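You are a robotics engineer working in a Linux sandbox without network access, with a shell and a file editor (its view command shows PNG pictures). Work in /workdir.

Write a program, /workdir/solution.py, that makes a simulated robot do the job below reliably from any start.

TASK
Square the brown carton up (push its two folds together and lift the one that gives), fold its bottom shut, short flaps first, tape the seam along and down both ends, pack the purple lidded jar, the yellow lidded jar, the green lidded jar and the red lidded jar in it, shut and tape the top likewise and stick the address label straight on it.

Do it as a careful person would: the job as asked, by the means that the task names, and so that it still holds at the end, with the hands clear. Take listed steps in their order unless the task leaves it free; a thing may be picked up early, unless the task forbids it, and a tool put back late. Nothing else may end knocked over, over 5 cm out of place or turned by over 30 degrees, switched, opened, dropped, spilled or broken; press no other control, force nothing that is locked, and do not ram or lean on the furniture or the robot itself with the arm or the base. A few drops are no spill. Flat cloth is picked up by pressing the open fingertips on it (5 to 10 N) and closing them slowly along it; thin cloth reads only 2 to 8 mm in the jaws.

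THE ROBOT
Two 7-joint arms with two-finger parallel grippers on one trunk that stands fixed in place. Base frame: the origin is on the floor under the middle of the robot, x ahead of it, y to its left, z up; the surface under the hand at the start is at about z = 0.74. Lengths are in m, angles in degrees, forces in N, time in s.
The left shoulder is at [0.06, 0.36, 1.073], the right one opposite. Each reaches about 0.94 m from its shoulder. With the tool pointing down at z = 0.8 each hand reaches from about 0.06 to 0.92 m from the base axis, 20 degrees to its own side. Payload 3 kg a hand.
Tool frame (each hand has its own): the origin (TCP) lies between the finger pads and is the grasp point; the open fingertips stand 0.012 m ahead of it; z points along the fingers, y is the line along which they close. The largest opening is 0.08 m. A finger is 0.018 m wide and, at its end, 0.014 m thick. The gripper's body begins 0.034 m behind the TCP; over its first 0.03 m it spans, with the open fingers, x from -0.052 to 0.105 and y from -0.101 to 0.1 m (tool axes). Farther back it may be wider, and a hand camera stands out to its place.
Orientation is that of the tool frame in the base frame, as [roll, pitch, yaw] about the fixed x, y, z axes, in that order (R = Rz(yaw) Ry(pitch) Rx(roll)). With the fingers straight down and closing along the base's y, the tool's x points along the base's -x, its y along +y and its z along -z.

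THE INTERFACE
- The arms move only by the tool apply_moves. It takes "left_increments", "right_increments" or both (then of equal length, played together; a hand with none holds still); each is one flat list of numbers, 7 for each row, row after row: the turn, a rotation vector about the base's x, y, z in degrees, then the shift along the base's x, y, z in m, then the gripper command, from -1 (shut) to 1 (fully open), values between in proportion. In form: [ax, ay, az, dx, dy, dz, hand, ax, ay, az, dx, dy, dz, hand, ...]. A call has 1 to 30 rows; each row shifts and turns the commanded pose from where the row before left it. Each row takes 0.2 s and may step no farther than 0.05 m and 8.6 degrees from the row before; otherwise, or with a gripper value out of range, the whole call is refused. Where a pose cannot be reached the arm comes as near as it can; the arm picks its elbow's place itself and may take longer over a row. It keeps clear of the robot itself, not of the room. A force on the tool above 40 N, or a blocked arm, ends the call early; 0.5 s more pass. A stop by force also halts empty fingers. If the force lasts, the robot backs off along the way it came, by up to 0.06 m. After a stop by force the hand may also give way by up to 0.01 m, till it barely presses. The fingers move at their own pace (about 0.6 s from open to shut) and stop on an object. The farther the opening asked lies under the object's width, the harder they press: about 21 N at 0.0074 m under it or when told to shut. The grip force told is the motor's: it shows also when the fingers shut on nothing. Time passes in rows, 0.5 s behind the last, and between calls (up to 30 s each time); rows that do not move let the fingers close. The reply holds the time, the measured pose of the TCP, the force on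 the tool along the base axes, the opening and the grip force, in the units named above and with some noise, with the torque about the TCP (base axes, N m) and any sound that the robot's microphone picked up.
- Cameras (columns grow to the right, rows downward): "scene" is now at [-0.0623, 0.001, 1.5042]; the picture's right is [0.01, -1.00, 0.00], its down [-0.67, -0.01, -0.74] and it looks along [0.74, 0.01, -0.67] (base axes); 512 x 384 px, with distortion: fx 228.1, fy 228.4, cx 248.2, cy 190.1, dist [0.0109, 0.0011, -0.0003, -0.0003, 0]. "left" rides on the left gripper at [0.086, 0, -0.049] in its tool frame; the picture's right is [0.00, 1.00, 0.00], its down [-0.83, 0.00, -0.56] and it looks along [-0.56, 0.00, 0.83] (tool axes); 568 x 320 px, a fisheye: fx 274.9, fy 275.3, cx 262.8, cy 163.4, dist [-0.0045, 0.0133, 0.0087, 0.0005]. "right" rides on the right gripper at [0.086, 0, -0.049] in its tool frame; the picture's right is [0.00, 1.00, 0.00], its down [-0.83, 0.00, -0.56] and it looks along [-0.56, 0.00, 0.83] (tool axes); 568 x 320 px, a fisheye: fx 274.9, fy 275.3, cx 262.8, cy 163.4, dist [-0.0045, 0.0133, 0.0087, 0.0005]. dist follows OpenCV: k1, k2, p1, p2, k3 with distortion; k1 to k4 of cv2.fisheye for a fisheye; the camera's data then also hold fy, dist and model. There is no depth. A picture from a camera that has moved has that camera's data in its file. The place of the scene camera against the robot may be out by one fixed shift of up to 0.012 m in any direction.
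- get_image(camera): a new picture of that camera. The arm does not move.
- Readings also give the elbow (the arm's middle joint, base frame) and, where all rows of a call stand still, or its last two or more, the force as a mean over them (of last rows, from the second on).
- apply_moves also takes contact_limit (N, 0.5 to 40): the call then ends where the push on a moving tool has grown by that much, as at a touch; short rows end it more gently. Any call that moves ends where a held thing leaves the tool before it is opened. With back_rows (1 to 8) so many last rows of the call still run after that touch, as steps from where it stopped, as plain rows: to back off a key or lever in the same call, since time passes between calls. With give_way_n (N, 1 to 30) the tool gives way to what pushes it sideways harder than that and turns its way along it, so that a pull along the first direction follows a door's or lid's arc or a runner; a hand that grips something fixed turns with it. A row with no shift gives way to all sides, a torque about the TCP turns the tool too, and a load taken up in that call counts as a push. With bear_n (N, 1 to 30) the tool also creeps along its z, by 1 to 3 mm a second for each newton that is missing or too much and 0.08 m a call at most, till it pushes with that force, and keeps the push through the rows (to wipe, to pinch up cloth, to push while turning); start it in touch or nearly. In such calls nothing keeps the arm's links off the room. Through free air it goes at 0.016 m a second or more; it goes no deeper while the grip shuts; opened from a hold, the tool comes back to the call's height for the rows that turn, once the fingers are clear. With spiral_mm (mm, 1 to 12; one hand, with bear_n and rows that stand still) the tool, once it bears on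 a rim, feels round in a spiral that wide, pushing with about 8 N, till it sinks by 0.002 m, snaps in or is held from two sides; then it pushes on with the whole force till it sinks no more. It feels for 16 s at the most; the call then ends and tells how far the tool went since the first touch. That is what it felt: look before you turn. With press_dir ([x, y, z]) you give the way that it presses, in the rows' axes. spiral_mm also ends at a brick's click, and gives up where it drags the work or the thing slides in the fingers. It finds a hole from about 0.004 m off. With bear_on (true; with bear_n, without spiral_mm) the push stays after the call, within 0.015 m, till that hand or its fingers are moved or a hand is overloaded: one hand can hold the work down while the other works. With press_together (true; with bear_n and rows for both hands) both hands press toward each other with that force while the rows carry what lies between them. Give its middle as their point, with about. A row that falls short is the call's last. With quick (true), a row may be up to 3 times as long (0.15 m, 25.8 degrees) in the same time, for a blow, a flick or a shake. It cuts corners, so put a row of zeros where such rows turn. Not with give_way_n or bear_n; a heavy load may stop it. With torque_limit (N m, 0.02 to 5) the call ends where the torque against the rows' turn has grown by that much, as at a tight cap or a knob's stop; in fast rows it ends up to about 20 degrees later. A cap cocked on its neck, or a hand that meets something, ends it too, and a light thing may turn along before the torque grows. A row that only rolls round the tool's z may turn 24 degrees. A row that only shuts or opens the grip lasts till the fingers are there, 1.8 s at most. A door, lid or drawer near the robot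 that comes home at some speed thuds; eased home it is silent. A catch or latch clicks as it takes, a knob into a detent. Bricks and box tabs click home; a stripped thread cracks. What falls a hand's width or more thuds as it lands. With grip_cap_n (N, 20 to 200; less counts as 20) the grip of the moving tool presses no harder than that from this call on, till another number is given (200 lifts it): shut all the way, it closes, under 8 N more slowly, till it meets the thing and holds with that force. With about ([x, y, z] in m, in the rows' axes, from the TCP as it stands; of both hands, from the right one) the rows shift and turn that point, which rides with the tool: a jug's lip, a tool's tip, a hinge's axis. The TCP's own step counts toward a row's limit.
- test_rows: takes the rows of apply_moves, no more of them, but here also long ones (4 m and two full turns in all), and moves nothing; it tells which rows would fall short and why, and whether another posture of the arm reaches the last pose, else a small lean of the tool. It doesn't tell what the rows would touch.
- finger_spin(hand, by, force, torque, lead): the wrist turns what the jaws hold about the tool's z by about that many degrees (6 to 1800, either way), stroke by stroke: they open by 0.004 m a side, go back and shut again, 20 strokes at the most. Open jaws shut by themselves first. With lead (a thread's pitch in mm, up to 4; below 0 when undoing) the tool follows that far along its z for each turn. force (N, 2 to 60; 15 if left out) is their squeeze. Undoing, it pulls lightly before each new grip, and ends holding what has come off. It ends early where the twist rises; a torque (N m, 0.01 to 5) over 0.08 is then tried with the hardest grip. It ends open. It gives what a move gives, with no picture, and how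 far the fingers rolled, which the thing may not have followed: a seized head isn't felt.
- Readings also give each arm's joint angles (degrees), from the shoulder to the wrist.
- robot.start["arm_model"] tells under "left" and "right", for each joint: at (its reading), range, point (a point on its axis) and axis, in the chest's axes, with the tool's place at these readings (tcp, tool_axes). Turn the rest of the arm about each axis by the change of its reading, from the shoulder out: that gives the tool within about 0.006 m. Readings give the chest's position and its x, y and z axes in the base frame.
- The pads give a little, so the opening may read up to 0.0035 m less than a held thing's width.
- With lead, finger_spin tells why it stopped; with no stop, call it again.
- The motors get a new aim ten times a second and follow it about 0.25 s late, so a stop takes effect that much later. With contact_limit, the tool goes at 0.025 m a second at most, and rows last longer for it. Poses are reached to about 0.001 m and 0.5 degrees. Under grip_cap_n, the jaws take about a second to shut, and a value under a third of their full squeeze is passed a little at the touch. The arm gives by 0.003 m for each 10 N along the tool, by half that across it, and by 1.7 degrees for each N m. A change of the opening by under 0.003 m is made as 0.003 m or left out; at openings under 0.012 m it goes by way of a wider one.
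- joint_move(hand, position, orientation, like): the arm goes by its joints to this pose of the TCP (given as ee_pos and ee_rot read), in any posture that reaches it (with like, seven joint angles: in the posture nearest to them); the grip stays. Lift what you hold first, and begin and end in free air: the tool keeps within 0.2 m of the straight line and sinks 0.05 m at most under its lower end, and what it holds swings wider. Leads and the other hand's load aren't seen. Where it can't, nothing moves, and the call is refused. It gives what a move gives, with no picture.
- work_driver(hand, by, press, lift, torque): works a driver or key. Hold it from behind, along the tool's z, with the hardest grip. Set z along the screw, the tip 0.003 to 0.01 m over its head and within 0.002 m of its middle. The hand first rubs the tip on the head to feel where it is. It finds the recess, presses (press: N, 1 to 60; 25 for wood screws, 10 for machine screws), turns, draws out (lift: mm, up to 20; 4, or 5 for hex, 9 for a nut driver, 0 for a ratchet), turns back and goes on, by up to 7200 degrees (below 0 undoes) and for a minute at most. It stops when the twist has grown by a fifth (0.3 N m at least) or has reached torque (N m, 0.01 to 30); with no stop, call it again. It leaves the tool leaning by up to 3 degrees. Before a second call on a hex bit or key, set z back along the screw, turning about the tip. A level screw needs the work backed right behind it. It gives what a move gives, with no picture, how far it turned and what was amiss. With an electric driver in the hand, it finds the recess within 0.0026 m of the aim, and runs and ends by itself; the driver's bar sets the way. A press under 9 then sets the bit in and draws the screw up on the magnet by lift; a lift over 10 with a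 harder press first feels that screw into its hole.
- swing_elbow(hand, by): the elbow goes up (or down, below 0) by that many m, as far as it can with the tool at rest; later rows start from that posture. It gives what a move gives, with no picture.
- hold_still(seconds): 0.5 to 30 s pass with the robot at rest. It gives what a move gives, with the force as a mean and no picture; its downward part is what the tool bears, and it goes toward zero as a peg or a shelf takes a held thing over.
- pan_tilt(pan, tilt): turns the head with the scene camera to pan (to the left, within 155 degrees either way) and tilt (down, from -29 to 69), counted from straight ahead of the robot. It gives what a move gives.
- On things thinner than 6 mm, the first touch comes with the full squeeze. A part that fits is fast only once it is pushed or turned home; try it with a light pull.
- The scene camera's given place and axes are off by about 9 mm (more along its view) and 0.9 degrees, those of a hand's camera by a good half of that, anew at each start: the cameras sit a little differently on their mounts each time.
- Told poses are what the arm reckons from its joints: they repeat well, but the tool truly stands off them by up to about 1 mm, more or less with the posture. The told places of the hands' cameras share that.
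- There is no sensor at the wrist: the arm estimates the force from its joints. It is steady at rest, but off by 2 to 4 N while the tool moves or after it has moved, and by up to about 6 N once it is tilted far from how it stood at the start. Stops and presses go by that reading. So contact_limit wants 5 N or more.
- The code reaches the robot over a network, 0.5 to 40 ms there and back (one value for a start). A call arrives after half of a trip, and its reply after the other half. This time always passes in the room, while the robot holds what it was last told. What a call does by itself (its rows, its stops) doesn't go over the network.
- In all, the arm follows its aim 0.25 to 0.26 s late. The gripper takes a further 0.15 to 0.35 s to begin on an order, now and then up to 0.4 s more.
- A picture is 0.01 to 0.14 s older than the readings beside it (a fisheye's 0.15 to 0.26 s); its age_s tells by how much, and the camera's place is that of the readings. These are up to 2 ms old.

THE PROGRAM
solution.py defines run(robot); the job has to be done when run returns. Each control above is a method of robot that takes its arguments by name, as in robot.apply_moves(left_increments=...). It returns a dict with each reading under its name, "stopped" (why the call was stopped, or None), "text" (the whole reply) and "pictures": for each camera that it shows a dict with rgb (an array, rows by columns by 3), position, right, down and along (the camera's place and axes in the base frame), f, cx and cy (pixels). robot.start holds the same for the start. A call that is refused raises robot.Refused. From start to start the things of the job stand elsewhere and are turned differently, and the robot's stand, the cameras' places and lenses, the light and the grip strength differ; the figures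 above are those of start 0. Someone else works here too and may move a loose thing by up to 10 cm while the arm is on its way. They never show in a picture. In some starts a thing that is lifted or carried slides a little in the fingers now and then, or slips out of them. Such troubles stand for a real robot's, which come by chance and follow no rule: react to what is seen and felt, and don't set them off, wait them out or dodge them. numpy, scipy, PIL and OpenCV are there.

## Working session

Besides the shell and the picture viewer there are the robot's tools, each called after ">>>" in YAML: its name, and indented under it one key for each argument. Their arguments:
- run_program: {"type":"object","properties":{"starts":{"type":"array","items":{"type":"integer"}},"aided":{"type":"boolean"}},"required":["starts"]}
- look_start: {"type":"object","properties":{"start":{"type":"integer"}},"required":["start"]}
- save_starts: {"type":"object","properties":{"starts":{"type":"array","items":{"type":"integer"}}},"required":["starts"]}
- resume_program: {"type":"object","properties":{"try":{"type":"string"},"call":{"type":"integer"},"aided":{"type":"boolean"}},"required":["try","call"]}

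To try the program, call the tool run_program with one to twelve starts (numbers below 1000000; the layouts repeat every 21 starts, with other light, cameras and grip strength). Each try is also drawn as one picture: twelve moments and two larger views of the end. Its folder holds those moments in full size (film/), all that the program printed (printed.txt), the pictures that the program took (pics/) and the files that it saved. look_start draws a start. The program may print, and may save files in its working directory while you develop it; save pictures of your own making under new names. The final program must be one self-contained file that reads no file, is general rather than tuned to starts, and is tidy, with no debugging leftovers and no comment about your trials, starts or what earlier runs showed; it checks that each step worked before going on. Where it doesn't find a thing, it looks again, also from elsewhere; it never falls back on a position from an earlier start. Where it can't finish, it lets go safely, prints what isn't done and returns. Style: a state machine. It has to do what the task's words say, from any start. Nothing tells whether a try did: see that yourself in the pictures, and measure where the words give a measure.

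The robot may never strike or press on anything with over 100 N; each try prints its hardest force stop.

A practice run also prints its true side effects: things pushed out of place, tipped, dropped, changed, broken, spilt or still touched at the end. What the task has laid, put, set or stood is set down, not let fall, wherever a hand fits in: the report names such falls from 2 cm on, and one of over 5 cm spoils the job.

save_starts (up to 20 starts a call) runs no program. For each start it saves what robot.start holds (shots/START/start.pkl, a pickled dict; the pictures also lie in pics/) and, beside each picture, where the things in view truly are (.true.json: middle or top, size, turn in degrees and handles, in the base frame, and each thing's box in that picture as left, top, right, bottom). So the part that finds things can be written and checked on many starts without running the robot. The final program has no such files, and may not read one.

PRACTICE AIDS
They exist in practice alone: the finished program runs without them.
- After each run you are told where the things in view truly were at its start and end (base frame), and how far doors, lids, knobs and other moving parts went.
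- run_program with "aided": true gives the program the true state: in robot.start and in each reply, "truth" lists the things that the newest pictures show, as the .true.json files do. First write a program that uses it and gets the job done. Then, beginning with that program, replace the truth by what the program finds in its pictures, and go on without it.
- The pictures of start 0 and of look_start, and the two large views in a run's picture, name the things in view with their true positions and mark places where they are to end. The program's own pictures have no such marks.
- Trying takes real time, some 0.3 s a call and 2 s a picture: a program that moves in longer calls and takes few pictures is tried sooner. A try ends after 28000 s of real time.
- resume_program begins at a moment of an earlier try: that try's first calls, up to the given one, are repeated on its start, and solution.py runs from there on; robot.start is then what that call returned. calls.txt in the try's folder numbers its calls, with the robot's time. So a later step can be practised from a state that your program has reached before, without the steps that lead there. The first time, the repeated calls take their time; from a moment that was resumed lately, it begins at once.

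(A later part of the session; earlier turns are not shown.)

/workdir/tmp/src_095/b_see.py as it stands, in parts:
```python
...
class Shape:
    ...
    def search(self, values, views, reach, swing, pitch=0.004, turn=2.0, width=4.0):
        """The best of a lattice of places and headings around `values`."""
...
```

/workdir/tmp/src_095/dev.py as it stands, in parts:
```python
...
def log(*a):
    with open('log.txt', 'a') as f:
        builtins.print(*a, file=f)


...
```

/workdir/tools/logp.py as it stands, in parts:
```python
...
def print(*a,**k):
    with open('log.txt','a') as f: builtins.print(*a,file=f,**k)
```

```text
truly, at the start (base frame, m): purple lidded jar middle [0.756, 0.284, 0.782], turned -88.0 degrees; brown carton inside top [0.678, 0.027, 0.813], turned -97.0 degrees; yellow lidded jar middle [0.772, 0.195, 0.782], turned -70.0 degrees; green lidded jar middle [0.84, 0.3, 0.782], turned -75.0 degrees; red lidded jar middle [0.857, 0.211, 0.782], turned -92.0 degrees; address label middle [0.852, -0.296, 0.815], turned -89.0 degrees; brown carton right bottom flap middle [0.619, -0.132, 0.744], turned to -0.0 degrees (shut 90.0, open 0.0); brown carton back bottom flap middle [0.619, -0.106, 0.751], turned to 0.0 degrees (shut 90.0, open 0.0); brown carton back wall middle [0.704, -0.117, 0.751], turned to 178.0 degrees (shut 90.0, open 0.0); brown carton front bottom flap middle [0.637, 0.033, 0.742], turned to 0.0 degrees (shut 90.0, open 0.0); brown carton left bottom flap middle [0.644, 0.057, 0.748], turned to 0.0 degrees (shut 90.0, open 0.0); brown carton back top flap middle [0.79, -0.129, 0.751], turned to 0.0 degrees (shut 90.0, open 0.0); brown carton left wall middle [0.726, 0.046, 0.748], turned to 2.0 degrees (shut 90.0, open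 0.0); parcel board middle [0.806, 0.248, 0.745], turned -80.0 degrees
truly, at the end (base frame, m): brown carton middle [0.634, -0.105, 0.792], turned 172.0 degrees; address label middle [0.632, -0.061, 0.845], turned -98.0 degrees; brown carton front top flap middle [0.639, -0.07, 0.843], turned to 90.3 degrees (shut 90.0, open 0.0); brown carton right top flap middle [0.581, -0.024, 0.839], turned to 89.9 degrees (shut 90.0, open 0.0); brown carton right wall middle [0.546, -0.021, 0.792], turned to 87.8 degrees (shut 90.0, open 0.0); brown carton left top flap middle [0.702, -0.043, 0.839], turned to 89.9 degrees (shut 90.0, open 0.0); brown carton back top flap middle [0.644, 0.002, 0.843], turned to 90.2 degrees (shut 90.0, open 0.0); brown carton back wall middle [0.649, 0.037, 0.792], turned to 92.2 degrees (shut 90.0, open 0.0); red tape gun middle [0.756, -0.442, 0.769], turned -1.0 degrees; brown carton left wall middle [0.738, -0.047, 0.792], turned to 87.8 degrees (shut 90.0, open 0.0); parcel board middle [0.806, 0.248, 0.745], turned -80.0 degrees
truly, parts that move: brown carton right bottom flap turns from 90 (shut) to 0 (open) degrees: -0 at the start, -0 to 104.9 on the way, 89.7 at the end; brown carton back bottom flap turns from 90 (shut) to 0 (open) degrees: 0 at the start, -88.5 to 90.6 on the way, 90 at the end; brown carton back wall turns from 90 (shut) to 0 (open) degrees: 178 at the start, 45.6 to 178 on the way, 92.2 at the end; brown carton front bottom flap turns from 90 (shut) to 0 (open) degrees: 0 at the start, -89.6 to 90.3 on the way, 90 at the end; brown carton left bottom flap turns from 90 (shut) to 0 (open) degrees: 0 at the start, 0 to 103.7 on the way, 89.7 at the end; brown carton back top flap turns from 90 (shut) to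 0 (open) degrees: 0 at the start, -118.1 to 90.6 on the way, 90.2 at the end; brown carton left wall turns from 90 (shut) to 0 (open) degrees: 2 at the start, 2 to 91 on the way, 87.8 at the end; brown carton right wall turns from 90 (shut) to 0 (open) degrees: 2 at the start, 2 to 134.4 on the way, 87.8 at the end

start 100: the program ran to its end; ended at 951 s after 524 calls; force stops 0; side effects: none; picture: runs/097_start100/film.png
truly, at the start (base frame, m): brown carton middle [0.716, 0.044, 0.742], turned -108.0 degrees; purple lidded jar middle [0.767, 0.31, 0.782], turned -100.0 degrees; brown carton inside top [0.674, 0.057, 0.813], turned -108.0 degrees; yellow lidded jar middle [0.764, 0.22, 0.782], turned -82.0 degrees; green lidded jar middle [0.853, 0.307, 0.782], turned -87.0 degrees; red lidded jar middle [0.85, 0.217, 0.782], turned -104.0 degrees; address label middle [0.832, -0.296, 0.815], turned -81.0 degrees; brown carton back bottom flap middle [0.591, -0.063, 0.751], turned to 0.0 degrees (shut 90.0, open 0.0); brown carton back wall middle [0.674, -0.09, 0.751], turned to 178.0 degrees (shut 90.0, open 0.0); brown carton back top flap middle [0.756, -0.116, 0.751], turned to 0.0 degrees (shut 90.0, open 0.0); brown carton front bottom flap middle [0.634, 0.07, 0.742], turned to 0.0 degrees (shut 90.0, open 0.0); brown carton left bottom flap middle [0.645, 0.093, 0.748], turned to 0.0 degrees (shut 90.0, open 0.0); brown carton left wall middle [0.724, 0.068, 0.748], turned to 2.0 degrees (shut 90.0, open 0.0); brown carton front top flap middle [0.798, 0.018, 0.742], turned to 0.0 degrees (shut 90.0, open 0.0); brown carton left top flap middle [0.802, 0.043, 0.748], turned to 0.0 degrees (shut 90.0, open 0.0); parcel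 board middle [0.809, 0.264, 0.745], turned -92.0 degrees
truly, at the end (base frame, m): brown carton middle [0.629, -0.109, 0.792], turned 172.0 degrees; address label middle [0.631, -0.066, 0.845], turned -98.0 degrees; brown carton front top flap middle [0.634, -0.074, 0.843], turned to 90.3 degrees (shut 90.0, open 0.0); brown carton right top flap middle [0.576, -0.028, 0.839], turned to 89.9 degrees (shut 90.0, open 0.0); brown carton right wall middle [0.541, -0.024, 0.792], turned to 87.5 degrees (shut 90.0, open 0.0); brown carton left top flap middle [0.697, -0.048, 0.839], turned to 89.9 degrees (shut 90.0, open 0.0); brown carton back top flap middle [0.639, -0.002, 0.843], turned to 90.2 degrees (shut 90.0, open 0.0); brown carton back wall middle [0.644, 0.034, 0.792], turned to 92.5 degrees (shut 90.0, open 0.0); brown carton left wall middle [0.732, -0.052, 0.792], turned to 87.5 degrees (shut 90.0, open 0.0); parcel board middle [0.809, 0.264, 0.745], turned -92.0 degrees; red tape gun middle [0.767, -0.471, 0.769], turned 6.0 degrees
truly, parts that move: brown carton back bottom flap turns from 90 (shut) to 0 (open) degrees: 0 at the start, -88 to 90.5 on the way, 90 at the end; brown carton back wall turns from 90 (shut) to 0 (open) degrees: 178 at the start, 46.7 to 178 on the way, 92.5 at the end; brown carton back top flap turns from 90 (shut) to 0 (open) degrees: 0 at the start, -118.1 to 90.5 on the way, 90.2 at the end; brown carton front bottom flap turns from 90 (shut) to 0 (open) degrees: 0 at the start, -88.3 to 90.3 on the way, 90 at the end; brown carton left bottom flap turns from 90 (shut) to 0 (open) degrees: 0 at the start, 0 to 103.8 on the way, 89.7 at the end; brown carton left wall turns from 90 (shut) to 0 (open) degrees: 2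 at the start, 2 to 133.3 on the way, 87.5 at the end; brown carton front top flap turns from 90 (shut) to 0 (open) degrees: 0 at the start, -118.9 to 90.3 on the way, 90.3 at the end; brown carton left top flap turns from 90 (shut) to 0 (open) degrees: 0 at the start, -102.5 to 101.9 on the way, 89.9 at the end
Setback in put_jar: stopped in row 4 (left hand): the held thing left the tool; the commanded pose is now the measured one

start 101: the program ran to its end; ended at 915 s after 500 calls; force stops 0; side effects: none; picture: runs/097_start101/film.png
truly, at the start (base frame, m): brown carton middle [0.74, -0.002, 0.742], turned -104.0 degrees; purple lidded jar middle [0.757, 0.291, 0.782], turned -97.0 degrees; brown carton inside top [0.696, 0.009, 0.813], turned -104.0 degrees; yellow lidded jar middle [0.759, 0.201, 0.782], turned -79.0 degrees; green lidded jar middle [0.843, 0.293, 0.782], turned -84.0 degrees; red lidded jar middle [0.844, 0.203, 0.782], turned -101.0 degrees; address label middle [0.843, -0.29, 0.815], turned -88.0 degrees; brown carton back bottom flap middle [0.623, -0.117, 0.751], turned to 0.0 degrees (shut 90.0, open 0.0); brown carton right bottom flap middle [0.621, -0.143, 0.744], turned to -0.0 degrees (shut 90.0, open 0.0); brown carton back wall middle [0.707, -0.138, 0.751], turned to 178.0 degrees (shut 90.0, open 0.0); brown carton front bottom flap middle [0.656, 0.019, 0.742], turned to 0.0 degrees (shut 90.0, open 0.0); brown carton left bottom flap middle [0.665, 0.042, 0.748], turned to 0.0 degrees (shut 90.0, open 0.0); parcel board middle [0.801, 0.247, 0.745], turned -89.0 degrees; brown carton back top flap middle [0.791, -0.158, 0.751], turned to 0.0 degrees (shut 90.0, open 0.0); brown carton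 left wall middle [0.745, 0.023, 0.748], turned to 2.0 degrees (shut 90.0, open 0.0); brown carton front top flap middle [0.823, -0.022, 0.742], turned to 0.0 degrees (shut 90.0, open 0.0)
truly, at the end (base frame, m): brown carton middle [0.631, -0.108, 0.792], turned 171.0 degrees; address label middle [0.636, -0.065, 0.845], turned -98.0 degrees; brown carton front top flap middle [0.636, -0.072, 0.843], turned to 90.3 degrees (shut 90.0, open 0.0); brown carton right top flap middle [0.578, -0.026, 0.839], turned to 89.9 degrees (shut 90.0, open 0.0); brown carton right wall middle [0.543, -0.022, 0.792], turned to 87.4 degrees (shut 90.0, open 0.0); brown carton left top flap middle [0.699, -0.047, 0.839], turned to 89.9 degrees (shut 90.0, open 0.0); brown carton back top flap middle [0.641, 0.0, 0.843], turned to 90.2 degrees (shut 90.0, open 0.0); brown carton back wall middle [0.646, 0.035, 0.792], turned to 92.6 degrees (shut 90.0, open 0.0); red tape gun middle [0.755, -0.455, 0.769], turned 1.0 degrees; brown carton left wall middle [0.734, -0.051, 0.792], turned to 87.4 degrees (shut 90.0, open 0.0); parcel board middle [0.801, 0.247, 0.745], turned -89.0 degrees
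truly, parts that move: brown carton back bottom flap turns from 90 (shut) to 0 (open) degrees: 0 at the start, -88.1 to 90.3 on the way, 90 at the end; brown carton right bottom flap turns from 90 (shut) to 0 (open) degrees: -0 at the start, -0 to 99.9 on the way, 89.7 at the end; brown carton back wall turns from 90 (shut) to 0 (open) degrees: 178 at the start, 46.8 to 178 on the way, 92.6 at the end; brown carton front bottom flap turns from 90 (shut) to 0 (open) degrees: 0 at the start, -88.6 to 90.3 on the way, 90 at the end; brown carton left bottom flap turns from 90 (shut) to 0 (open) degrees: 0 at the start, 0 to 103.2 on the way, 89.7 at the end; brown carton back top flap turns from 90 (shut) to 0 (open) degrees: 0 at the start, -118.1 to 90.5 on the way, 90.2 at the end; brown carton left wall turns from 90 (shut) to 0 (open) degrees: 2 at the start, 2 to 89.4 on the way, 87.4 at the end; brown carton front top flap turns from 90 (shut) to 0 (open) degrees: 0 at the start, -118.9 to 90.3 on the way, 90.3 at the end

start 102: the program ran to its end; ended at 915 s after 503 calls; force stops 0; side effects: none; picture: runs/097_start102/film.png
truly, at the start (base frame, m): brown carton middle [0.729, 0.015, 0.742], turned -96.0 degrees; purple lidded jar middle [0.762, 0.29, 0.782], turned -98.0 degrees; brown carton inside top [0.685, 0.02, 0.813], turned -96.0 degrees; yellow lidded jar middle [0.762, 0.2, 0.782], turned -80.0 degrees; green lidded jar middle [0.848, 0.29, 0.782], turned -85.0 degrees; red lidded jar middle [0.848, 0.2, 0.782], turned -102.0 degrees; address label middle [0.841, -0.3, 0.815], turned -84.0 degrees; brown carton back bottom flap middle [0.63, -0.115, 0.751], turned to 0.0 degrees (shut 90.0, open 0.0); brown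 carton right bottom flap middle [0.631, -0.141, 0.744], turned to -0.0 degrees (shut 90.0, open 0.0); brown carton back wall middle [0.716, -0.124, 0.751], turned to 178.0 degrees (shut 90.0, open 0.0); brown carton front bottom flap middle [0.644, 0.024, 0.742], turned to 0.0 degrees (shut 90.0, open 0.0); brown carton left bottom flap middle [0.65, 0.049, 0.748], turned to 0.0 degrees (shut 90.0, open 0.0); brown carton left wall middle [0.732, 0.04, 0.748], turned to 2.0 degrees (shut 90.0, open 0.0); brown carton back top flap middle [0.801, -0.132, 0.751], turned to 0.0 degrees (shut 90.0, open 0.0)
truly, at the end (base frame, m): brown carton middle [0.632, -0.109, 0.792], turned 172.0 degrees; address label middle [0.635, -0.066, 0.845], turned -98.0 degrees; brown carton front top flap middle [0.637, -0.074, 0.843], turned to 90.3 degrees (shut 90.0, open 0.0); brown carton right top flap middle [0.579, -0.028, 0.839], turned to 89.9 degrees (shut 90.0, open 0.0); brown carton right wall middle [0.543, -0.024, 0.792], turned to 87.6 degrees (shut 90.0, open 0.0); brown carton left top flap middle [0.7, -0.048, 0.839], turned to 89.9 degrees (shut 90.0, open 0.0); brown carton back top flap middle [0.642, -0.002, 0.843], turned to 90.2 degrees (shut 90.0, open 0.0); brown carton back wall middle [0.647, 0.034, 0.792], turned to 92.4 degrees (shut 90.0, open 0.0); red tape gun middle [0.755, -0.423, 0.769], turned 10.0 degrees; brown carton left wall middle [0.735, -0.052, 0.792], turned to 87.6 degrees (shut 90.0, open 0.0); parcel board middle [0.805, 0.245, 0.745], turned -90.0 degrees
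truly, parts that move: brown carton back bottom flap turns from 90 (shut) to 0 (open) degrees: 0 at the start, -88.1 to 90.5 on the way, 90 at the end; brown carton right bottom flap turns from 90 (shut) to 0 (open) degrees: -0 at the start, -0 to 100.7 on the way, 89.7 at the end; brown carton back wall turns from 90 (shut) to 0 (open) degrees: 178 at the start, 46.4 to 178 on the way, 92.4 at the end; brown carton front bottom flap turns from 90 (shut) to 0 (open) degrees: 0 at the start, -88.6 to 90.3 on the way, 90 at the end; brown carton left bottom flap turns from 90 (shut) to 0 (open) degrees: 0 at the start, 0 to 104.3 on the way, 89.7 at the end; brown carton left wall turns from 90 (shut) to 0 (open) degrees: 2 at the start, 2 to 90.1 on the way, 87.6 at the end; brown carton back top flap turns from 90 (shut) to 0 (open) degrees: 0 at the start, -119.1 to 90.5 on the way, 90.2 at the end; brown carton right wall turns from 90 (shut) to 0 (open) degrees: 2 at the start, 2 to 133.6 on the way, 87.6 at the end

start 103: the program ran to its end; ended at 943 s after 509 calls; force stops 0; side effects: none; picture: runs/097_start103/film.png
truly, at the start (base frame, m): brown carton middle [0.75, 0.02, 0.742], turned -90.0 degrees; purple lidded jar middle [0.762, 0.29, 0.782], turned -98.0 degrees; brown carton inside top [0.705, 0.02, 0.813], turned -90.0 degrees; yellow lidded jar middle [0.762, 0.2, 0.782], turned -80.0 degrees; green lidded jar middle [0.848, 0.29, 0.782], turned -85.0 degrees; red lidded jar middle [0.848, 0.2, 0.782], turned -102.0 degrees; address label middle [0.859, -0.31, 0.815], turned -90.0 degrees; brown carton back bottom flap middle [0.664, -0.12, 0.751], turned to 0.0 degrees (shut 90.0, open 0.0); brown carton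 back wall middle [0.75, -0.12, 0.751], turned to 178.0 degrees (shut 90.0, open 0.0); parcel board middle [0.805, 0.245, 0.745], turned -90.0 degrees; brown carton front bottom flap middle [0.664, 0.02, 0.742], turned to 0.0 degrees (shut 90.0, open 0.0); brown carton left bottom flap middle [0.668, 0.045, 0.748], turned to 0.0 degrees (shut 90.0, open 0.0); red tape gun middle [0.745, -0.425, 0.769], turned 10.0 degrees; brown carton back top flap middle [0.836, -0.12, 0.751], turned to 0.0 degrees (shut 90.0, open 0.0); brown carton left wall middle [0.75, 0.045, 0.748], turned to 2.0 degrees (shut 90.0, open 0.0); label feeder middle [0.885, -0.31, 0.777], turned -90.0 degrees
truly, at the end (base frame, m): brown carton middle [0.635, -0.108, 0.792], turned 171.0 degrees; address label middle [0.639, -0.065, 0.845], turned -100.0 degrees; brown carton front top flap middle [0.64, -0.073, 0.843], turned to 90.3 degrees (shut 90.0, open 0.0); brown carton right top flap middle [0.583, -0.026, 0.839], turned to 89.9 degrees (shut 90.0, open 0.0); brown carton right wall middle [0.548, -0.022, 0.792], turned to 87.5 degrees (shut 90.0, open 0.0); brown carton left top flap middle [0.703, -0.048, 0.839], turned to 89.9 degrees (shut 90.0, open 0.0); brown carton back top flap middle [0.646, -0.001, 0.843], turned to 90.2 degrees (shut 90.0, open 0.0); brown carton back wall middle [0.652, 0.034, 0.792], turned to 92.5 degrees (shut 90.0, open 0.0); red tape gun middle [0.752, -0.422, 0.769], turned 10.0 degrees; brown carton left wall middle [0.739, -0.053, 0.792], turned to 87.5 degrees (shut 90.0, open 0.0); parcel board middle [0.805, 0.245, 0.745], turned -90.0 degrees
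truly, parts that move: brown carton back bottom flap turns from 90 (shut) to 0 (open) degrees: 0 at the start, -89 to 90.5 on the way, 90 at the end; brown carton back wall turns from 90 (shut) to 0 (open) degrees: 178 at the start, 46.9 to 178 on the way, 92.5 at the end; brown carton front bottom flap turns from 90 (shut) to 0 (open) degrees: 0 at the start, -88.9 to 90.3 on the way, 90 at the end; brown carton left bottom flap turns from 90 (shut) to 0 (open) degrees: 0 at the start, 0 to 104.5 on the way, 89.7 at the end; brown carton back top flap turns from 90 (shut) to 0 (open) degrees: 0 at the start, -119.9 to 90.5 on the way, 90.2 at the end; brown carton left wall turns from 90 (shut) to 0 (open) degrees: 2 at the start, 2 to 89.4 on the way, 87.5 at the end; brown carton right bottom flap turns from 90 (shut) to 0 (open) degrees: -0 at the start, -0 to 100.5 on the way, 89.7 at the end; brown carton right wall turns from 90 (shut) to 0 (open) degrees: 2 at the start, 2 to 133.1 on the way, 87.5 at the end

start 104: the program ran to its end; ended at 931 s after 499 calls; force stops 0; side effects: none; picture: runs/097_start104/film.png
truly, at the start (base frame, m): brown carton middle [0.75, 0.02, 0.742], turned -90.0 degrees; purple lidded jar middle [0.762, 0.29, 0.782], turned -98.0 degrees; brown carton inside top [0.705, 0.02, 0.813], turned -90.0 degrees; yellow lidded jar middle [0.762, 0.2, 0.782], turned -80.0 degrees; green lidded jar middle [0.848, 0.29, 0.782], turned -85.0 degrees; red lidded jar middle [0.848, 0.2, 0.782], turned -102.0 degrees; address label middle [0.859, -0.31, 0.815], turned -90.0 degrees; brown carton right bottom flap middle [0.668, -0.145, 0.744], turned to -0.0 degrees (shut 90.0, open 0.0); brown carton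 back bottom flap middle [0.664, -0.12, 0.751], turned to 0.0 degrees (shut 90.0, open 0.0); brown carton back wall middle [0.75, -0.12, 0.751], turned to 178.0 degrees (shut 90.0, open 0.0); brown carton back top flap middle [0.836, -0.12, 0.751], turned to 0.0 degrees (shut 90.0, open 0.0); red tape gun middle [0.745, -0.425, 0.769], turned 10.0 degrees; brown carton front bottom flap middle [0.664, 0.02, 0.742], turned to 0.0 degrees (shut 90.0, open 0.0); brown carton left bottom flap middle [0.668, 0.045, 0.748], turned to 0.0 degrees (shut 90.0, open 0.0); label feeder middle [0.885, -0.31, 0.777], turned -90.0 degrees; brown carton left wall middle [0.75, 0.045, 0.748], turned to 2.0 degrees (shut 90.0, open 0.0)
truly, at the end (base frame, m): brown carton middle [0.631, -0.111, 0.792], turned 171.0 degrees; address label middle [0.636, -0.066, 0.845], turned -99.0 degrees; brown carton front top flap middle [0.637, -0.076, 0.843], turned to 90.3 degrees (shut 90.0, open 0.0); brown carton right top flap middle [0.579, -0.029, 0.839], turned to 89.9 degrees (shut 90.0, open 0.0); brown carton right wall middle [0.544, -0.025, 0.792], turned to 87.5 degrees (shut 90.0, open 0.0); brown carton left top flap middle [0.7, -0.05, 0.839], turned to 89.9 degrees (shut 90.0, open 0.0); brown carton back top flap middle [0.642, -0.003, 0.843], turned to 90.2 degrees (shut 90.0, open 0.0); brown carton back wall middle [0.648, 0.032, 0.792], turned to 92.5 degrees (shut 90.0, open 0.0); red tape gun middle [0.749, -0.428, 0.769], turned 9.0 degrees; brown carton left wall middle [0.735, -0.054, 0.792], turned to 87.5 degrees (shut 90.0, open 0.0); parcel board middle [0.805, 0.245, 0.745], turned -90.0 degrees
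truly, parts that move: brown carton right bottom flap turns from 90 (shut) to 0 (open) degrees: -0 at the start, -0 to 100.7 on the way, 89.7 at the end; brown carton back bottom flap turns from 90 (shut) to 0 (open) degrees: 0 at the start, -89.2 to 90.6 on the way, 90 at the end; brown carton back wall turns from 90 (shut) to 0 (open) degrees: 178 at the start, 46.6 to 178 on the way, 92.5 at the end; brown carton back top flap turns from 90 (shut) to 0 (open) degrees: 0 at the start, -119 to 90.5 on the way, 90.2 at the end; brown carton front bottom flap turns from 90 (shut) to 0 (open) degrees: 0 at the start, -89.1 to 90.3 on the way, 90 at the end; brown carton left bottom flap turns from 90 (shut) to 0 (open) degrees: 0 at the start, 0 to 104.5 on the way, 89.7 at the end; brown carton left wall turns from 90 (shut) to 0 (open) degrees: 2 at the start, 2 to 89.4 on the way, 87.5 at the end; brown carton right top flap turns from 90 (shut) to 0 (open) degrees: -0 at the start, -120.6 to 101.5 on the way, 89.9 at the end

start 105: the program ran to its end; ended at 951 s after 509 calls; force stops 0; side effects: none; picture: runs/097_start105/film.png
truly, at the start (base frame, m): brown carton middle [0.713, 0.023, 0.742], turned -82.0 degrees; purple lidded jar middle [0.771, 0.291, 0.782], turned -103.0 degrees; brown carton inside top [0.669, 0.017, 0.813], turned -82.0 degrees; yellow lidded jar middle [0.763, 0.201, 0.782], turned -85.0 degrees; green lidded jar middle [0.857, 0.283, 0.782], turned -90.0 degrees; red lidded jar middle [0.849, 0.193, 0.782], turned -107.0 degrees; address label middle [0.826, -0.281, 0.815], turned -85.0 degrees; brown carton back bottom flap middle [0.646, -0.127, 0.751], turned to 0.0 degrees (shut 90.0, open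 0.0); brown carton right bottom flap middle [0.653, -0.151, 0.744], turned to -0.0 degrees (shut 90.0, open 0.0); brown carton back wall middle [0.732, -0.115, 0.751], turned to 178.0 degrees (shut 90.0, open 0.0); brown carton front bottom flap middle [0.627, 0.012, 0.742], turned to 0.0 degrees (shut 90.0, open 0.0); brown carton left bottom flap middle [0.628, 0.037, 0.748], turned to 0.0 degrees (shut 90.0, open 0.0); brown carton back top flap middle [0.817, -0.104, 0.751], turned to 0.0 degrees (shut 90.0, open 0.0); label feeder middle [0.852, -0.278, 0.777], turned -85.0 degrees; brown carton left wall middle [0.71, 0.048, 0.748], turned to 2.0 degrees (shut 90.0, open 0.0)
truly, at the end (base frame, m): brown carton middle [0.635, -0.108, 0.792], turned 173.0 degrees; address label middle [0.636, -0.064, 0.845], turned -97.0 degrees; brown carton front top flap middle [0.639, -0.073, 0.843], turned to 90.3 degrees (shut 90.0, open 0.0); brown carton right top flap middle [0.581, -0.028, 0.839], turned to 89.9 degrees (shut 90.0, open 0.0); brown carton right wall middle [0.545, -0.024, 0.792], turned to 87.8 degrees (shut 90.0, open 0.0); brown carton left top flap middle [0.702, -0.045, 0.839], turned to 89.9 degrees (shut 90.0, open 0.0); brown carton back top flap middle [0.643, 0.0, 0.843], turned to 90.2 degrees (shut 90.0, open 0.0); brown carton back wall middle [0.647, 0.035, 0.792], turned to 92.2 degrees (shut 90.0, open 0.0); brown carton left wall middle [0.737, -0.048, 0.792], turned to 87.8 degrees (shut 90.0, open 0.0); red tape gun middle [0.772, -0.45, 0.769], turned 13.0 degrees; parcel board middle [0.81, 0.242, 0.745], turned -95.0 degrees
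truly, parts that move: brown carton back bottom flap turns from 90 (shut) to 0 (open) degrees: 0 at the start, -88.3 to 90.5 on the way, 90 at the end; brown carton right bottom flap turns from 90 (shut) to 0 (open) degrees: -0 at the start, -0 to 100.7 on the way, 89.7 at the end; brown carton back wall turns from 90 (shut) to 0 (open) degrees: 178 at the start, 47.4 to 178 on the way, 92.2 at the end; brown carton front bottom flap turns from 90 (shut) to 0 (open) degrees: 0 at the start, -88.6 to 90.3 on the way, 90 at the end; brown carton left bottom flap turns from 90 (shut) to 0 (open) degrees: 0 at the start, 0 to 102.5 on the way, 89.7 at the end; brown carton back top flap turns from 90 (shut) to 0 (open) degrees: 0 at the start, -118.1 to 90.5 on the way, 90.2 at the end; brown carton left wall turns from 90 (shut) to 0 (open) degrees: 2 at the start, 2 to 89.2 on the way, 87.8 at the end; brown carton left top flap turns from 90 (shut) to 0 (open) degrees: 0 at the start, -101.5 to 100.2 on the way, 89.9 at the end

start 106: the program ran to its end; ended at 913 s after 505 calls; force stops 0; side effects: none; picture: runs/097_start106/film.png
truly, at the start (base frame, m): purple lidded jar middle [0.762, 0.29, 0.782], turned -98.0 degrees; brown carton inside top [0.681, 0.017, 0.813], turned -105.0 degrees; yellow lidded jar middle [0.762, 0.2, 0.782], turned -80.0 degrees; green lidded jar middle [0.848, 0.29, 0.782], turned -85.0 degrees; red lidded jar middle [0.848, 0.2, 0.782], turned -102.0 degrees; address label middle [0.849, -0.3, 0.815], turned -83.0 degrees; brown carton back bottom flap middle [0.605, -0.108, 0.751], turned to 0.0 degrees (shut 90.0, open 0.0); brown carton right bottom flap middle [0.602, -0.133, 0.744], turned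 to -0.0 degrees (shut 90.0, open 0.0); brown carton back wall middle [0.688, -0.13, 0.751], turned to 178.0 degrees (shut 90.0, open 0.0); brown carton back top flap middle [0.772, -0.152, 0.751], turned to 0.0 degrees (shut 90.0, open 0.0); brown carton front bottom flap middle [0.64, 0.028, 0.742], turned to 0.0 degrees (shut 90.0, open 0.0); brown carton left bottom flap middle [0.65, 0.051, 0.748], turned to 0.0 degrees (shut 90.0, open 0.0); brown carton left wall middle [0.73, 0.03, 0.748], turned to 2.0 degrees (shut 90.0, open 0.0); brown carton front top flap middle [0.807, -0.016, 0.742], turned to 0.0 degrees (shut 90.0, open 0.0); brown carton left top flap middle [0.81, 0.009, 0.748], turned to 0.0 degrees (shut 90.0, open 0.0); label feeder middle [0.875, -0.297, 0.777], turned -83.0 degrees
truly, at the end (base frame, m): brown carton middle [0.625, -0.106, 0.792], turned 171.0 degrees; address label middle [0.627, -0.061, 0.845], turned -98.0 degrees; brown carton front top flap middle [0.631, -0.071, 0.843], turned to 90.3 degrees (shut 90.0, open 0.0); brown carton right top flap middle [0.573, -0.025, 0.839], turned to 89.9 degrees (shut 90.0, open 0.0); brown carton right wall middle [0.537, -0.021, 0.792], turned to 87.5 degrees (shut 90.0, open 0.0); brown carton left top flap middle [0.694, -0.045, 0.839], turned to 89.9 degrees (shut 90.0, open 0.0); brown carton back top flap middle [0.636, 0.001, 0.843], turned to 90.2 degrees (shut 90.0, open 0.0); brown carton back wall middle [0.641, 0.036, 0.792], turned to 92.5 degrees (shut 90.0, open 0.0); red tape gun middle [0.756, -0.441, 0.769], turned 13.0 degrees; brown carton left wall middle [0.729, -0.049, 0.792], turned to 87.5 degrees (shut 90.0, open 0.0); parcel board middle [0.805, 0.245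, 0.745], turned -90.0 degrees
truly, parts that move: brown carton back bottom flap turns from 90 (shut) to 0 (open) degrees: 0 at the start, -88.9 to 90.5 on the way, 90 at the end; brown carton right bottom flap turns from 90 (shut) to 0 (open) degrees: -0 at the start, -0 to 100.8 on the way, 89.7 at the end; brown carton back wall turns from 90 (shut) to 0 (open) degrees: 178 at the start, 46.3 to 178 on the way, 92.5 at the end; brown carton back top flap turns from 90 (shut) to 0 (open) degrees: 0 at the start, -118.7 to 90.6 on the way, 90.2 at the end; brown carton front bottom flap turns from 90 (shut) to 0 (open) degrees: 0 at the start, -88.4 to 90.3 on the way, 90 at the end; brown carton left bottom flap turns from 90 (shut) to 0 (open) degrees: 0 at the start, 0 to 105.2 on the way, 89.7 at the end; brown carton left wall turns from 90 (shut) to 0 (open) degrees: 2 at the start, 2 to 90.1 on the way, 87.5 at the end; brown carton front top flap turns from 90 (shut) to 0 (open) degrees: 0 at the start, -118.7 to 90.3 on the way, 90.3 at the end

start 107: the program ran to its end; ended at 924 s after 508 calls; force stops 0; side effects: none; picture: runs/097_start107/film.png
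truly, at the start (base frame, m): brown carton middle [0.735, 0.008, 0.742], turned -83.0 degrees; purple lidded jar middle [0.752, 0.287, 0.782], turned -87.0 degrees; brown carton inside top [0.691, 0.003, 0.813], turned -83.0 degrees; yellow lidded jar middle [0.769, 0.199, 0.782], turned -69.0 degrees; green lidded jar middle [0.836, 0.303, 0.782], turned -74.0 degrees; red lidded jar middle [0.854, 0.215, 0.782], turned -91.0 degrees; address label middle [0.851, -0.284, 0.815], turned -87.0 degrees; brown carton back bottom flap middle [0.665, -0.141, 0.751], turned to 0.0 degrees (shut 90.0, open 0.0); brown carton back wall middle [0.751, -0.131, 0.751], turned to 178.0 degrees (shut 90.0, open 0.0); red tape gun middle [0.737, -0.429, 0.769], turned 11.0 degrees; label feeder middle [0.877, -0.283, 0.777], turned -87.0 degrees; brown carton back top flap middle [0.837, -0.121, 0.751], turned to 0.0 degrees (shut 90.0, open 0.0); brown carton front bottom flap middle [0.649, -0.002, 0.742], turned to 0.0 degrees (shut 90.0, open 0.0); brown carton left bottom flap middle [0.65, 0.024, 0.748], turned to 0.0 degrees (shut 90.0, open 0.0); brown carton left wall middle [0.732, 0.033, 0.748], turned to 2.0 degrees (shut 90.0, open 0.0); parcel board middle [0.803, 0.251, 0.745], turned -79.0 degrees
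truly, at the end (base frame, m): brown carton middle [0.634, -0.107, 0.792], turned 172.0 degrees; address label middle [0.637, -0.063, 0.845], turned -99.0 degrees; brown carton front top flap middle [0.639, -0.072, 0.843], turned to 90.3 degrees (shut 90.0, open 0.0); brown carton right top flap middle [0.581, -0.026, 0.839], turned to 89.9 degrees (shut 90.0, open 0.0); brown carton right wall middle [0.545, -0.022, 0.792], turned to 87.5 degrees (shut 90.0, open 0.0); brown carton left top flap middle [0.702, -0.046, 0.839], turned to 89.9 degrees (shut 90.0, open 0.0); brown carton back top flap middle [0.643, 0.001, 0.843], turned to 90.2 degrees (shut 90.0, open 0.0); brown carton back wall middle [0.648, 0.036, 0.792], turned to 92.5 degrees (shut 90.0, open 0.0); red tape gun middle [0.744, -0.429, 0.769], turned 11.0 degrees; brown carton left wall middle [0.737, -0.049, 0.792], turned to 87.5 degrees (shut 90.0, open 0.0); parcel board middle [0.803, 0.251, 0.745], turned -79.0 degrees
truly, parts that move: brown carton back bottom flap turns from 90 (shut) to 0 (open) degrees: 0 at the start, -88.5 to 90.6 on the way, 90 at the end; brown carton back wall turns from 90 (shut) to 0 (open) degrees: 178 at the start, 47.3 to 178 on the way, 92.5 at the end; brown carton back top flap turns from 90 (shut) to 0 (open) degrees: 0 at the start, -118.2 to 90.6 on the way, 90.2 at the end; brown carton front bottom flap turns from 90 (shut) to 0 (open) degrees: 0 at the start, -89.2 to 90.3 on the way, 90 at the end; brown carton left bottom flap turns from 90 (shut) to 0 (open) degrees: 0 at the start, 0 to 103.8 on the way, 89.7 at the end; brown carton left wall turns from 90 (shut) to 0 (open) degrees: 2 at the start, 2 to 89 on the way, 87.5 at the end; brown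 carton right bottom flap turns from 90 (shut) to 0 (open) degrees: -0 at the start, -0 to 102.2 on the way, 89.7 at the end; brown carton left top flap turns from 90 (shut) to 0 (open) degrees: 0 at the start, -101.8 to 102.4 on the way, 89.9 at the end
```

```bash
cd /workdir; sed -n '468,530p' runs/097_start97/calls.txt | cut -c1-200; ls runs/097_start97/pics | grep png | tail -42 | tr '\n' ' '; grep -h -A3 "== smooth_label" runs/093_start*/log.txt | grep swing | cut -c1-200 | head; grep -h -B3 "== smooth_label" runs/093_start7[23]/log.txt | cut -c1-200
```

```text
468 819.5 s apply_moves
469 820.5 s hold_still
470 820.5 s get_image
471 821.9 s apply_moves
472 823.4 s apply_moves
473 825.1 s apply_moves
474 826.8 s apply_moves
475 828.5 s apply_moves
476 833.0 s apply_moves
477 834.9 s apply_moves
478 841.4 s apply_moves
479 842.3 s apply_moves
480 846.8 s apply_moves
481 847.7 s apply_moves
482 848.4 s apply_moves
483 850.1 s apply_moves
484 854.6 s apply_moves
485 855.9 s apply_moves
486 860.0 s apply_moves
487 861.5 s hold_still
488 863.0 s apply_moves
489 864.3 s apply_moves
490 865.8 s apply_moves
491 868.5 s joint_move
492 873.3 s joint_move
493 877.6 s apply_moves
494 878.6 s hold_still
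495 878.6 s get_image
496 878.6 s get_image
497 881.9 s apply_moves
498 882.9 s hold_still
499 882.9 s get_image
500 887.1 s apply_moves
501 890.5 s joint_move
502 891.4 s apply_moves
503 892.4 s hold_still
504 892.4 s get_image
505 893.9 s hold_still
506 895.6 s apply_moves
507 896.9 s apply_moves
508 899.2 s apply_moves
509 901.9 s joint_move
510 904.8 s joint_move
511 909.1 s apply_moves
512 910.1 s hold_still
513 910.1 s get_image
514 910.1 s get_image
515 913.4 s apply_moves
516 914.4 s hold_still
517 914.4 s get_image
518 918.5 s apply_moves
519 922.0 s joint_move
520 923.0 s apply_moves
521 924.0 s hold_still
522 924.0 s get_image
523 925.6 s hold_still
524 927.1 s apply_moves
525 929.1 s apply_moves
526 931.6 s apply_moves
527 934.3 s joint_move
528 937.5 s joint_move
529 941.0 s apply_moves
530 942.0 s hold_still
408_right.png 438_left.png 439_right.png 447_right.png 450_right.png 457_right.png 459_right.png 461_right.png 463_right.png 465_right.png 470_right.png 497_right.png 500_left.png 501_right.png 504_left.png 505_right.png 509_left.png 510_right.png 513_right.png 518_right.png 546_left.png 547_right.png 550_right.png 555_right.png 564_left.png 565_right.png 569_right.png 574_right.png 583_left.png 584_right.png 587_right.png 592_right.png 602_left.png 603_right.png 606_right.png 611_right.png 624_left.png 625_right.png 629_right.png 634_right.png 643_left.png 644_right.png 499 t908 lay_label:1862 |R [534,-52,882] F[-2.0,-1.2,0.7] g14.3 NEAR [hands r.body-box 15]
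500 t909 lay_label:1863 |L [680,-70,904] F[1.3,0.5,-1.7] g0.0 |R [485,-44,971] F[-1.0,1.1,1.1] g14.3
501 t913 lay_label:1864 |L [638,165,985] F[1.6,-0.7,-0.9] g79.4
== smooth_label (after call 501)
--
485 t880 lay_label:1862 |R [537,-49,881] F[1.4,-0.3,2.3] g14.3 NEAR [hands r.body-box 13]
486 t881 lay_label:1863 |L [681,-71,904] F[0.5,-0.4,2.0] g0.0 |R [487,-42,971] F[0.2,0.1,-0.3] g14.3
487 t885 lay_label:1864 |L [644,163,984] F[0.3,-0.3,1.3] g80.1
== smooth_label (after call 487)
```

View /workdir/runs/097_start97/film.png

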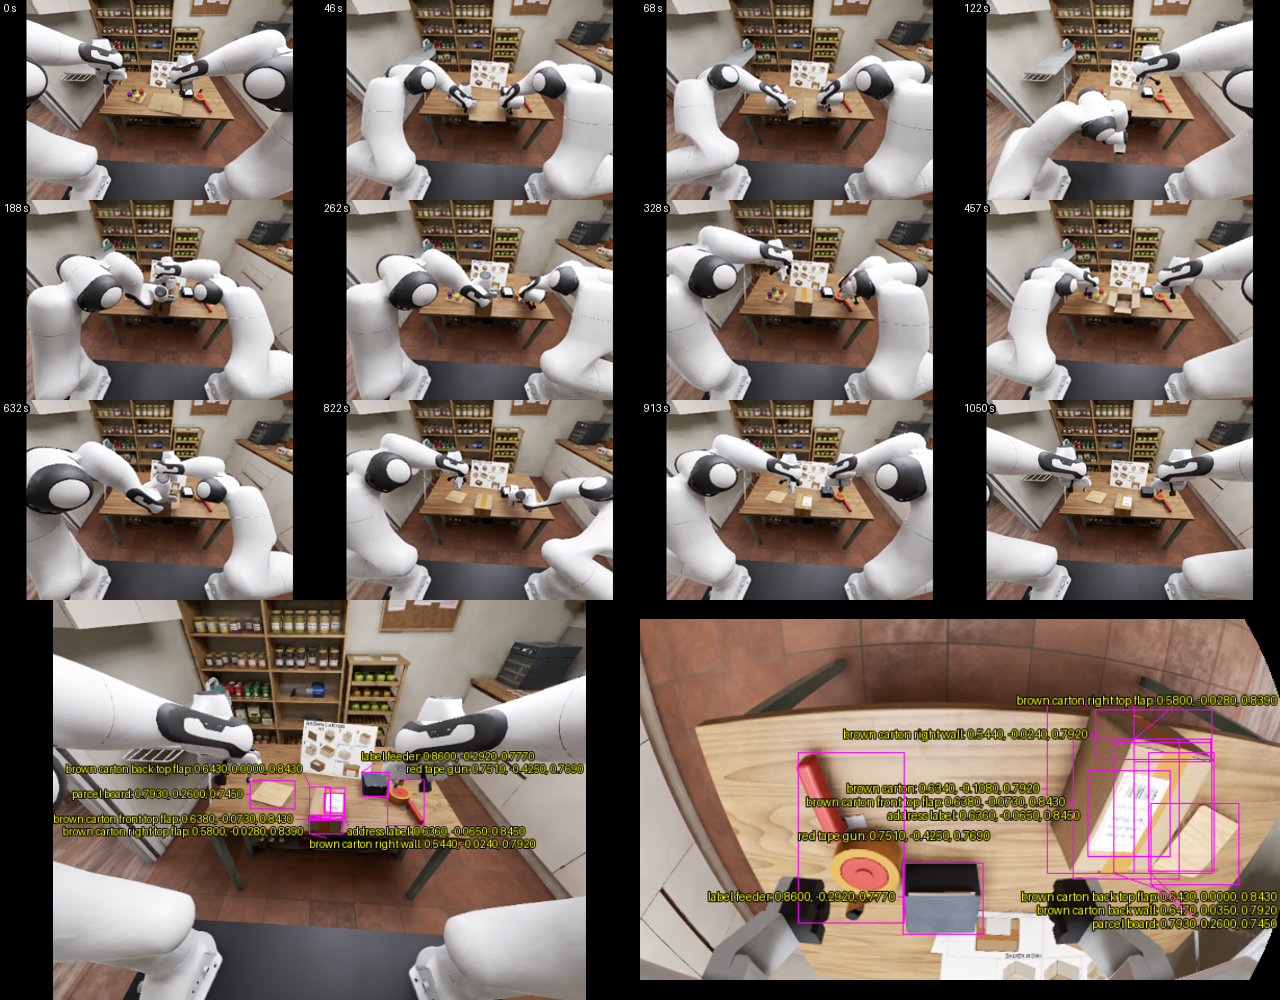

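```bash
cd /workdir; grep -l "no way" runs/*/log.txt runs/*/printed.txt 2>/dev/null | tr '\n' ' '; echo; grep -h "SETBACK.*no way" runs/*/log.txt | sort | uniq -c; echo; grep -hE "smooth_label:.*(JM|joint|q\[)|smooth_label" runs/093_start*/log.txt | grep -v == | awk 'NR%5==1' | cut -c1-200 | head -12; echo; python3 - <<'EOF'
import glob,re,collections
sc=collections.defaultdict(list)
for f in glob.glob('/workdir/runs/0[789]*_start*/log.txt'):
    st=None;k=0
    for l in open(f):
        if l.startswith('== '): st=l.split()[1];k=0
        m=re.search(r'LABEL (\S+).*score \[\[([\d.]+)',l)
        if m: sc[st,min(k,1),m.group(1)!='None'].append(float(m.group(2)));k+=1
for k,v in sorted(sc.items()): v=sorted(v); print(k,len(v),v[:6],v[len(v)//2],v[-3:])
EOF
sed -n 1,75p src/dev.py
```

```text
runs/072_start51/log.txt runs/086_start60/log.txt runs/072_start51/printed.txt runs/086_start60/printed.txt runs/097_start97/printed.txt 
      2 SETBACK fetch_label it found no way there; nothing moved

502 t917 smooth_label:1870 |R [578,-78,984] F[-4.0,-1.7,1.2] g14.3
507 t938 smooth_label:1875 |R [640,-64,885] F[-1.1,-0.8,1.0] g42.4
489 t890 smooth_label:1875 |R [641,-65,885] F[1.0,0.0,-0.5] g4.4
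494 t917 smooth_label:1876 |R [666,-68,863] F[3.3,1.2,-1.3] g42.5
491 t892 smooth_label:1876 |R [661,-67,862] F[0.9,-1.3,-0.3] g4.7
496 t918 smooth_label:1876 |R [618,-62,858] F[-1.0,-3.4,11.1] g41.8
587 t1074 smooth_label:1876 |R [615,-61,858] F[-2.6,-2.5,9.0] g4.9
592 t1099 smooth_label:1876 |R [585,-57,863] F[1.0,-0.4,-0.5] g41.6
493 t909 smooth_label:1876 |R [583,-56,863] F[-2.0,-0.9,0.7] g4.8
488 t880 smooth_label:1870 |R [573,-78,985] F[-1.7,-0.2,-3.5] g14.3
493 t901 smooth_label:1875 |R [638,-63,885] F[-2.3,-0.2,-1.3] g41.6
488 t881 smooth_label:1875 |R [643,-63,886] F[-1.4,-2.3,1.7] g4.4

('check_label', 0, True) 44 [0.63, 0.72, 0.73, 0.73, 0.73, 0.73] 0.79 [0.85, 0.85, 0.88]
('fetch_label', 0, True) 52 [0.5, 0.51, 0.52, 0.53, 0.56, 0.6] 0.75 [0.8, 0.8, 0.81]
('fetch_label', 1, False) 5 [0.38, 0.39, 0.39, 0.4, 0.41] 0.39 [0.39, 0.4, 0.41]
('fetch_label', 1, True) 45 [0.58, 0.68, 0.7, 0.71, 0.71, 0.72] 0.78 [0.85, 0.85, 0.87]
('hold_shut', 0, True) 8 [0.73, 0.73, 0.77, 0.78, 0.8, 0.81] 0.8 [0.81, 0.82, 0.83]
('hold_shut', 1, True) 4 [0.73, 0.78, 0.8, 0.81] 0.8 [0.78, 0.8, 0.81]
('seize_gun', 0, True) 129 [0.56, 0.69, 0.7, 0.71, 0.71, 0.72] 0.78 [0.83, 0.83, 0.83]


# ================================================================ DEV HARNESS (never in the final program)
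import sys, pickle, base64, builtins, inspect, json, time


def log(*a):
    with open('log.txt', 'a') as f:
        builtins.print(*a, file=f)


def r1(a, n=1):
    return [round(float(x), n) for x in a]


HAND_BOXES = dict(body=((-0.032, -0.1, -0.105), (0.032, 0.1, -0.034)), box=((-0.052, -0.035, -0.10), (-0.03, 0.035, -0.034)),
                  stalk=((0.03, -0.02, -0.075), (0.105, 0.02, -0.034)), wrist=((-0.045, -0.045, -0.27), (0.045, 0.045, -0.10)))


def box_points(lo, hi):
    g = [np.linspace(a, b, max(2, int((b - a) / 0.02) + 1)) for a, b in zip(lo, hi)]
    return np.array(np.meshgrid(*g)).reshape(3, -1).T


HAND_PTS = {k: box_points(*b) for k, b in HAND_BOXES.items()}


def box_dist(P, lo, hi):
    return np.linalg.norm(np.maximum(0, np.maximum(np.array(lo) - P, P - np.array(hi))), axis=1).min()


def clearances(before, kw, things):
    worst = {}
    poses = {}
    n = 1
    for h in HANDS:
        p, R = vec(*before[h + '_ee_pos']), Rotation.from_euler('xyz', before[h + '_ee_rot'], degrees=True).as_matrix()
        poses[h] = [(p, R)]
        for row in np.reshape(kw.get(h + '_increments', []), (-1, 7)):
            p, R = p + row[3:6], Rotation.from_rotvec(row[:3], degrees=True).as_matrix() @ R
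            poses[h].append((p, R))
        n = max(n, len(poses[h]))
    obst = {'table': (vec(0.95, 0, 0.72), np.eye(3), vec(0.4, 0.7, 0.02)), 'leaflet': (vec(1.0, 0, 0.85), np.eye(3), vec(0.04, 0.25, 0.12))}
    for name, t in things.items():
        if 'jar' in name or 'label' in name or 'gun' in name:
            if t['centre'][2] < 0.82 and t.get('size'):
                obst[name.split()[0] if 'jar' in name else name.split()[-1]] = (vec(*t['centre']), rot(Z, t['yaw']), vec(*t['size']) / 2)
    for i in range(n):
        P = {h: poses[h][min(i, len(poses[h]) - 1)] for h in HANDS}
        for h in HANDS:
            if len(poses[h]) == 1:
                continue
            o = HANDS[1 - HANDS.index(h)]
            for part, pts in HAND_PTS.items():
                W = pts @ P[h][1].T + P[h][0]
                L = (W - P[o][0]) @ P[o][1]
                for other, b in HAND_BOXES.items():
                    k = 'hands'
                    d = box_dist(L, *b)
                    if d < worst.get(k, (9,))[0]:
                        worst[k] = (d, f'{h[0]}.{part}-{other}')
                for k, (c, R, half) in obst.items():
                    d = box_dist((W - c) @ R, -half, half)
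                    if d < worst.get(k, (9,))[0]:
                        worst[k] = (d, f'{h[0]}.{part}')
    return ' '.join(f'[{k} {w} {d * 1000:.0f}]' for k, (d, w) in worst.items() if d < (0.02 if k == 'hands' else 0.012) and not (k == 'gun' and w[0] == 'r'))


class Proxy:
    """counts and logs the calls; keeps the truth"""

    def __init__(s, robot, first):
        s.r, s.n, s.start, s.Refused = robot, first, robot.start, robot.Refused
        s.things = {t['name']: t for t in robot.start.get('truth') or []}
        s.fresh = set()
```

```bash
cd /workdir; grep -h " g-0" runs/09*/log.txt | wc -l; cat runs/0[6789]*/printed.txt | grep -E "^Setback|^Not done" | sed -E 's/stopped in row [0-9]+//; s/; the commanded.*//; s/(purple|yellow|green|red)/C/' | cut -c1-110 | sort | uniq -c | sort -rn | head -50; ls -d runs/0[6789]* | wc -l
```

```text
0
     81 Setback in seize_gun: the tape gun is not to be seen
     47 Setback in seize_gun: the fingers have not taken the stray gun
     29 Setback in take_jar:  (left hand): the held thing left the tool
     26 Setback in carry_gun: the tape gun has slid in the fingers
     24 Setback in seize_gun: the left hand fell short of its aim
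     23 Setback in take_gun:  (right hand): the held thing left the tool
     23 Not done: shutting and taping the bottom; packing the C jar; packing the yellow jar; packing the green jar; pa
     22 Setback in return_gun: the right hand fell short of its aim
     22 Setback in carry_gun: INJ: the held thing left the tool
     21 Setback in seize_gun: no hand can get at the tape gun
     20 Setback in tape_far_end: the tape gun has slid in the fingers
     19 Setback in seize_gun: the right hand fell short of its aim
     17 Setback in return_gun:  (right hand): the held thing left the tool
     15 Setback in trail_gun: the right hand fell short of its aim
     15 Setback in tape_far_end: the right hand fell short of its aim
     12 Setback in tape_far_end:  (right hand): the held thing left the tool
     12 Setback in take_stock: the carton is not to be seen
     12 Setback in seize_gun: the stray gun is not between the fingers
     11 Setback in return_gun: INJ: the held thing left the tool
     11 Setback in fetch_label: the label is no longer where it was
     11 Setback in carry_gun: drill: slid
     10 Setback in take_gun: the tape gun is not to be seen
      9 Setback in take_stock: the right hand fell short of its aim
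      9 Setback in flip_gun:  (right hand): the held thing left the tool
      8 Setback in take_jar: the C is not between the fingers
      8 Setback in raise_jar: the C jar is not to be seen
      6 Setback in bring_gun:  (right hand): the held thing left the tool
      5 Setback in tape_far_end: INJ: the held thing left the tool
      5 Setback in put_jar:  (left hand): the held thing left the tool
      5 Setback in fetch_label: the label is not to be seen
      4 Setback in trail_gun:  (right hand): the held thing left the tool
      4 Setback in seize_gun: the fingers have met something above the handle
      3 Setback in take_gun: INJ: the held thing left the tool
      3 Setback in seize_gun:  (right hand): the force on the tool passed its limit at 52 N (the readings are from aft
      3 Setback in seize_gun:  (right hand): the force on the tool passed its limit at 51 N (the readings are from aft
      3 Setback in carry_gun:  (right hand): the held thing left the tool
      2 Setback in trail_gun:  (right hand): the force on the tool passed its limit at 48 N (the readings are from aft
      2 Setback in tape_seam: nothing is under the hand
      2 Setback in take_gun: the right hand fell short of its aim
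      2 Setback in stand_jar: the left hand fell short of its aim
      2 Setback in hold_shut: nothing is under the hand
      2 Setback in flip_gun: the right hand fell short of its aim
      2 Setback in fetch_label: it found no way there; nothing moved
      2 Not done: sticking the label on straight
      1 Setback in trail_gun:  (right hand): the force on the tool passed its limit at 49 N (the readings are from aft
      1 Setback in trail_gun:  (right hand): the force on the tool passed its limit at 40 N (the readings are from aft
      1 Setback in tape_near_end: the tape has not parted
      1 Setback in tape_near_end:  (right hand): the held thing left the tool
      1 Setback in tape_far_end: the tape does not stick
      1 Setback in stand_jar:  (left hand): the held thing left the tool
221
```

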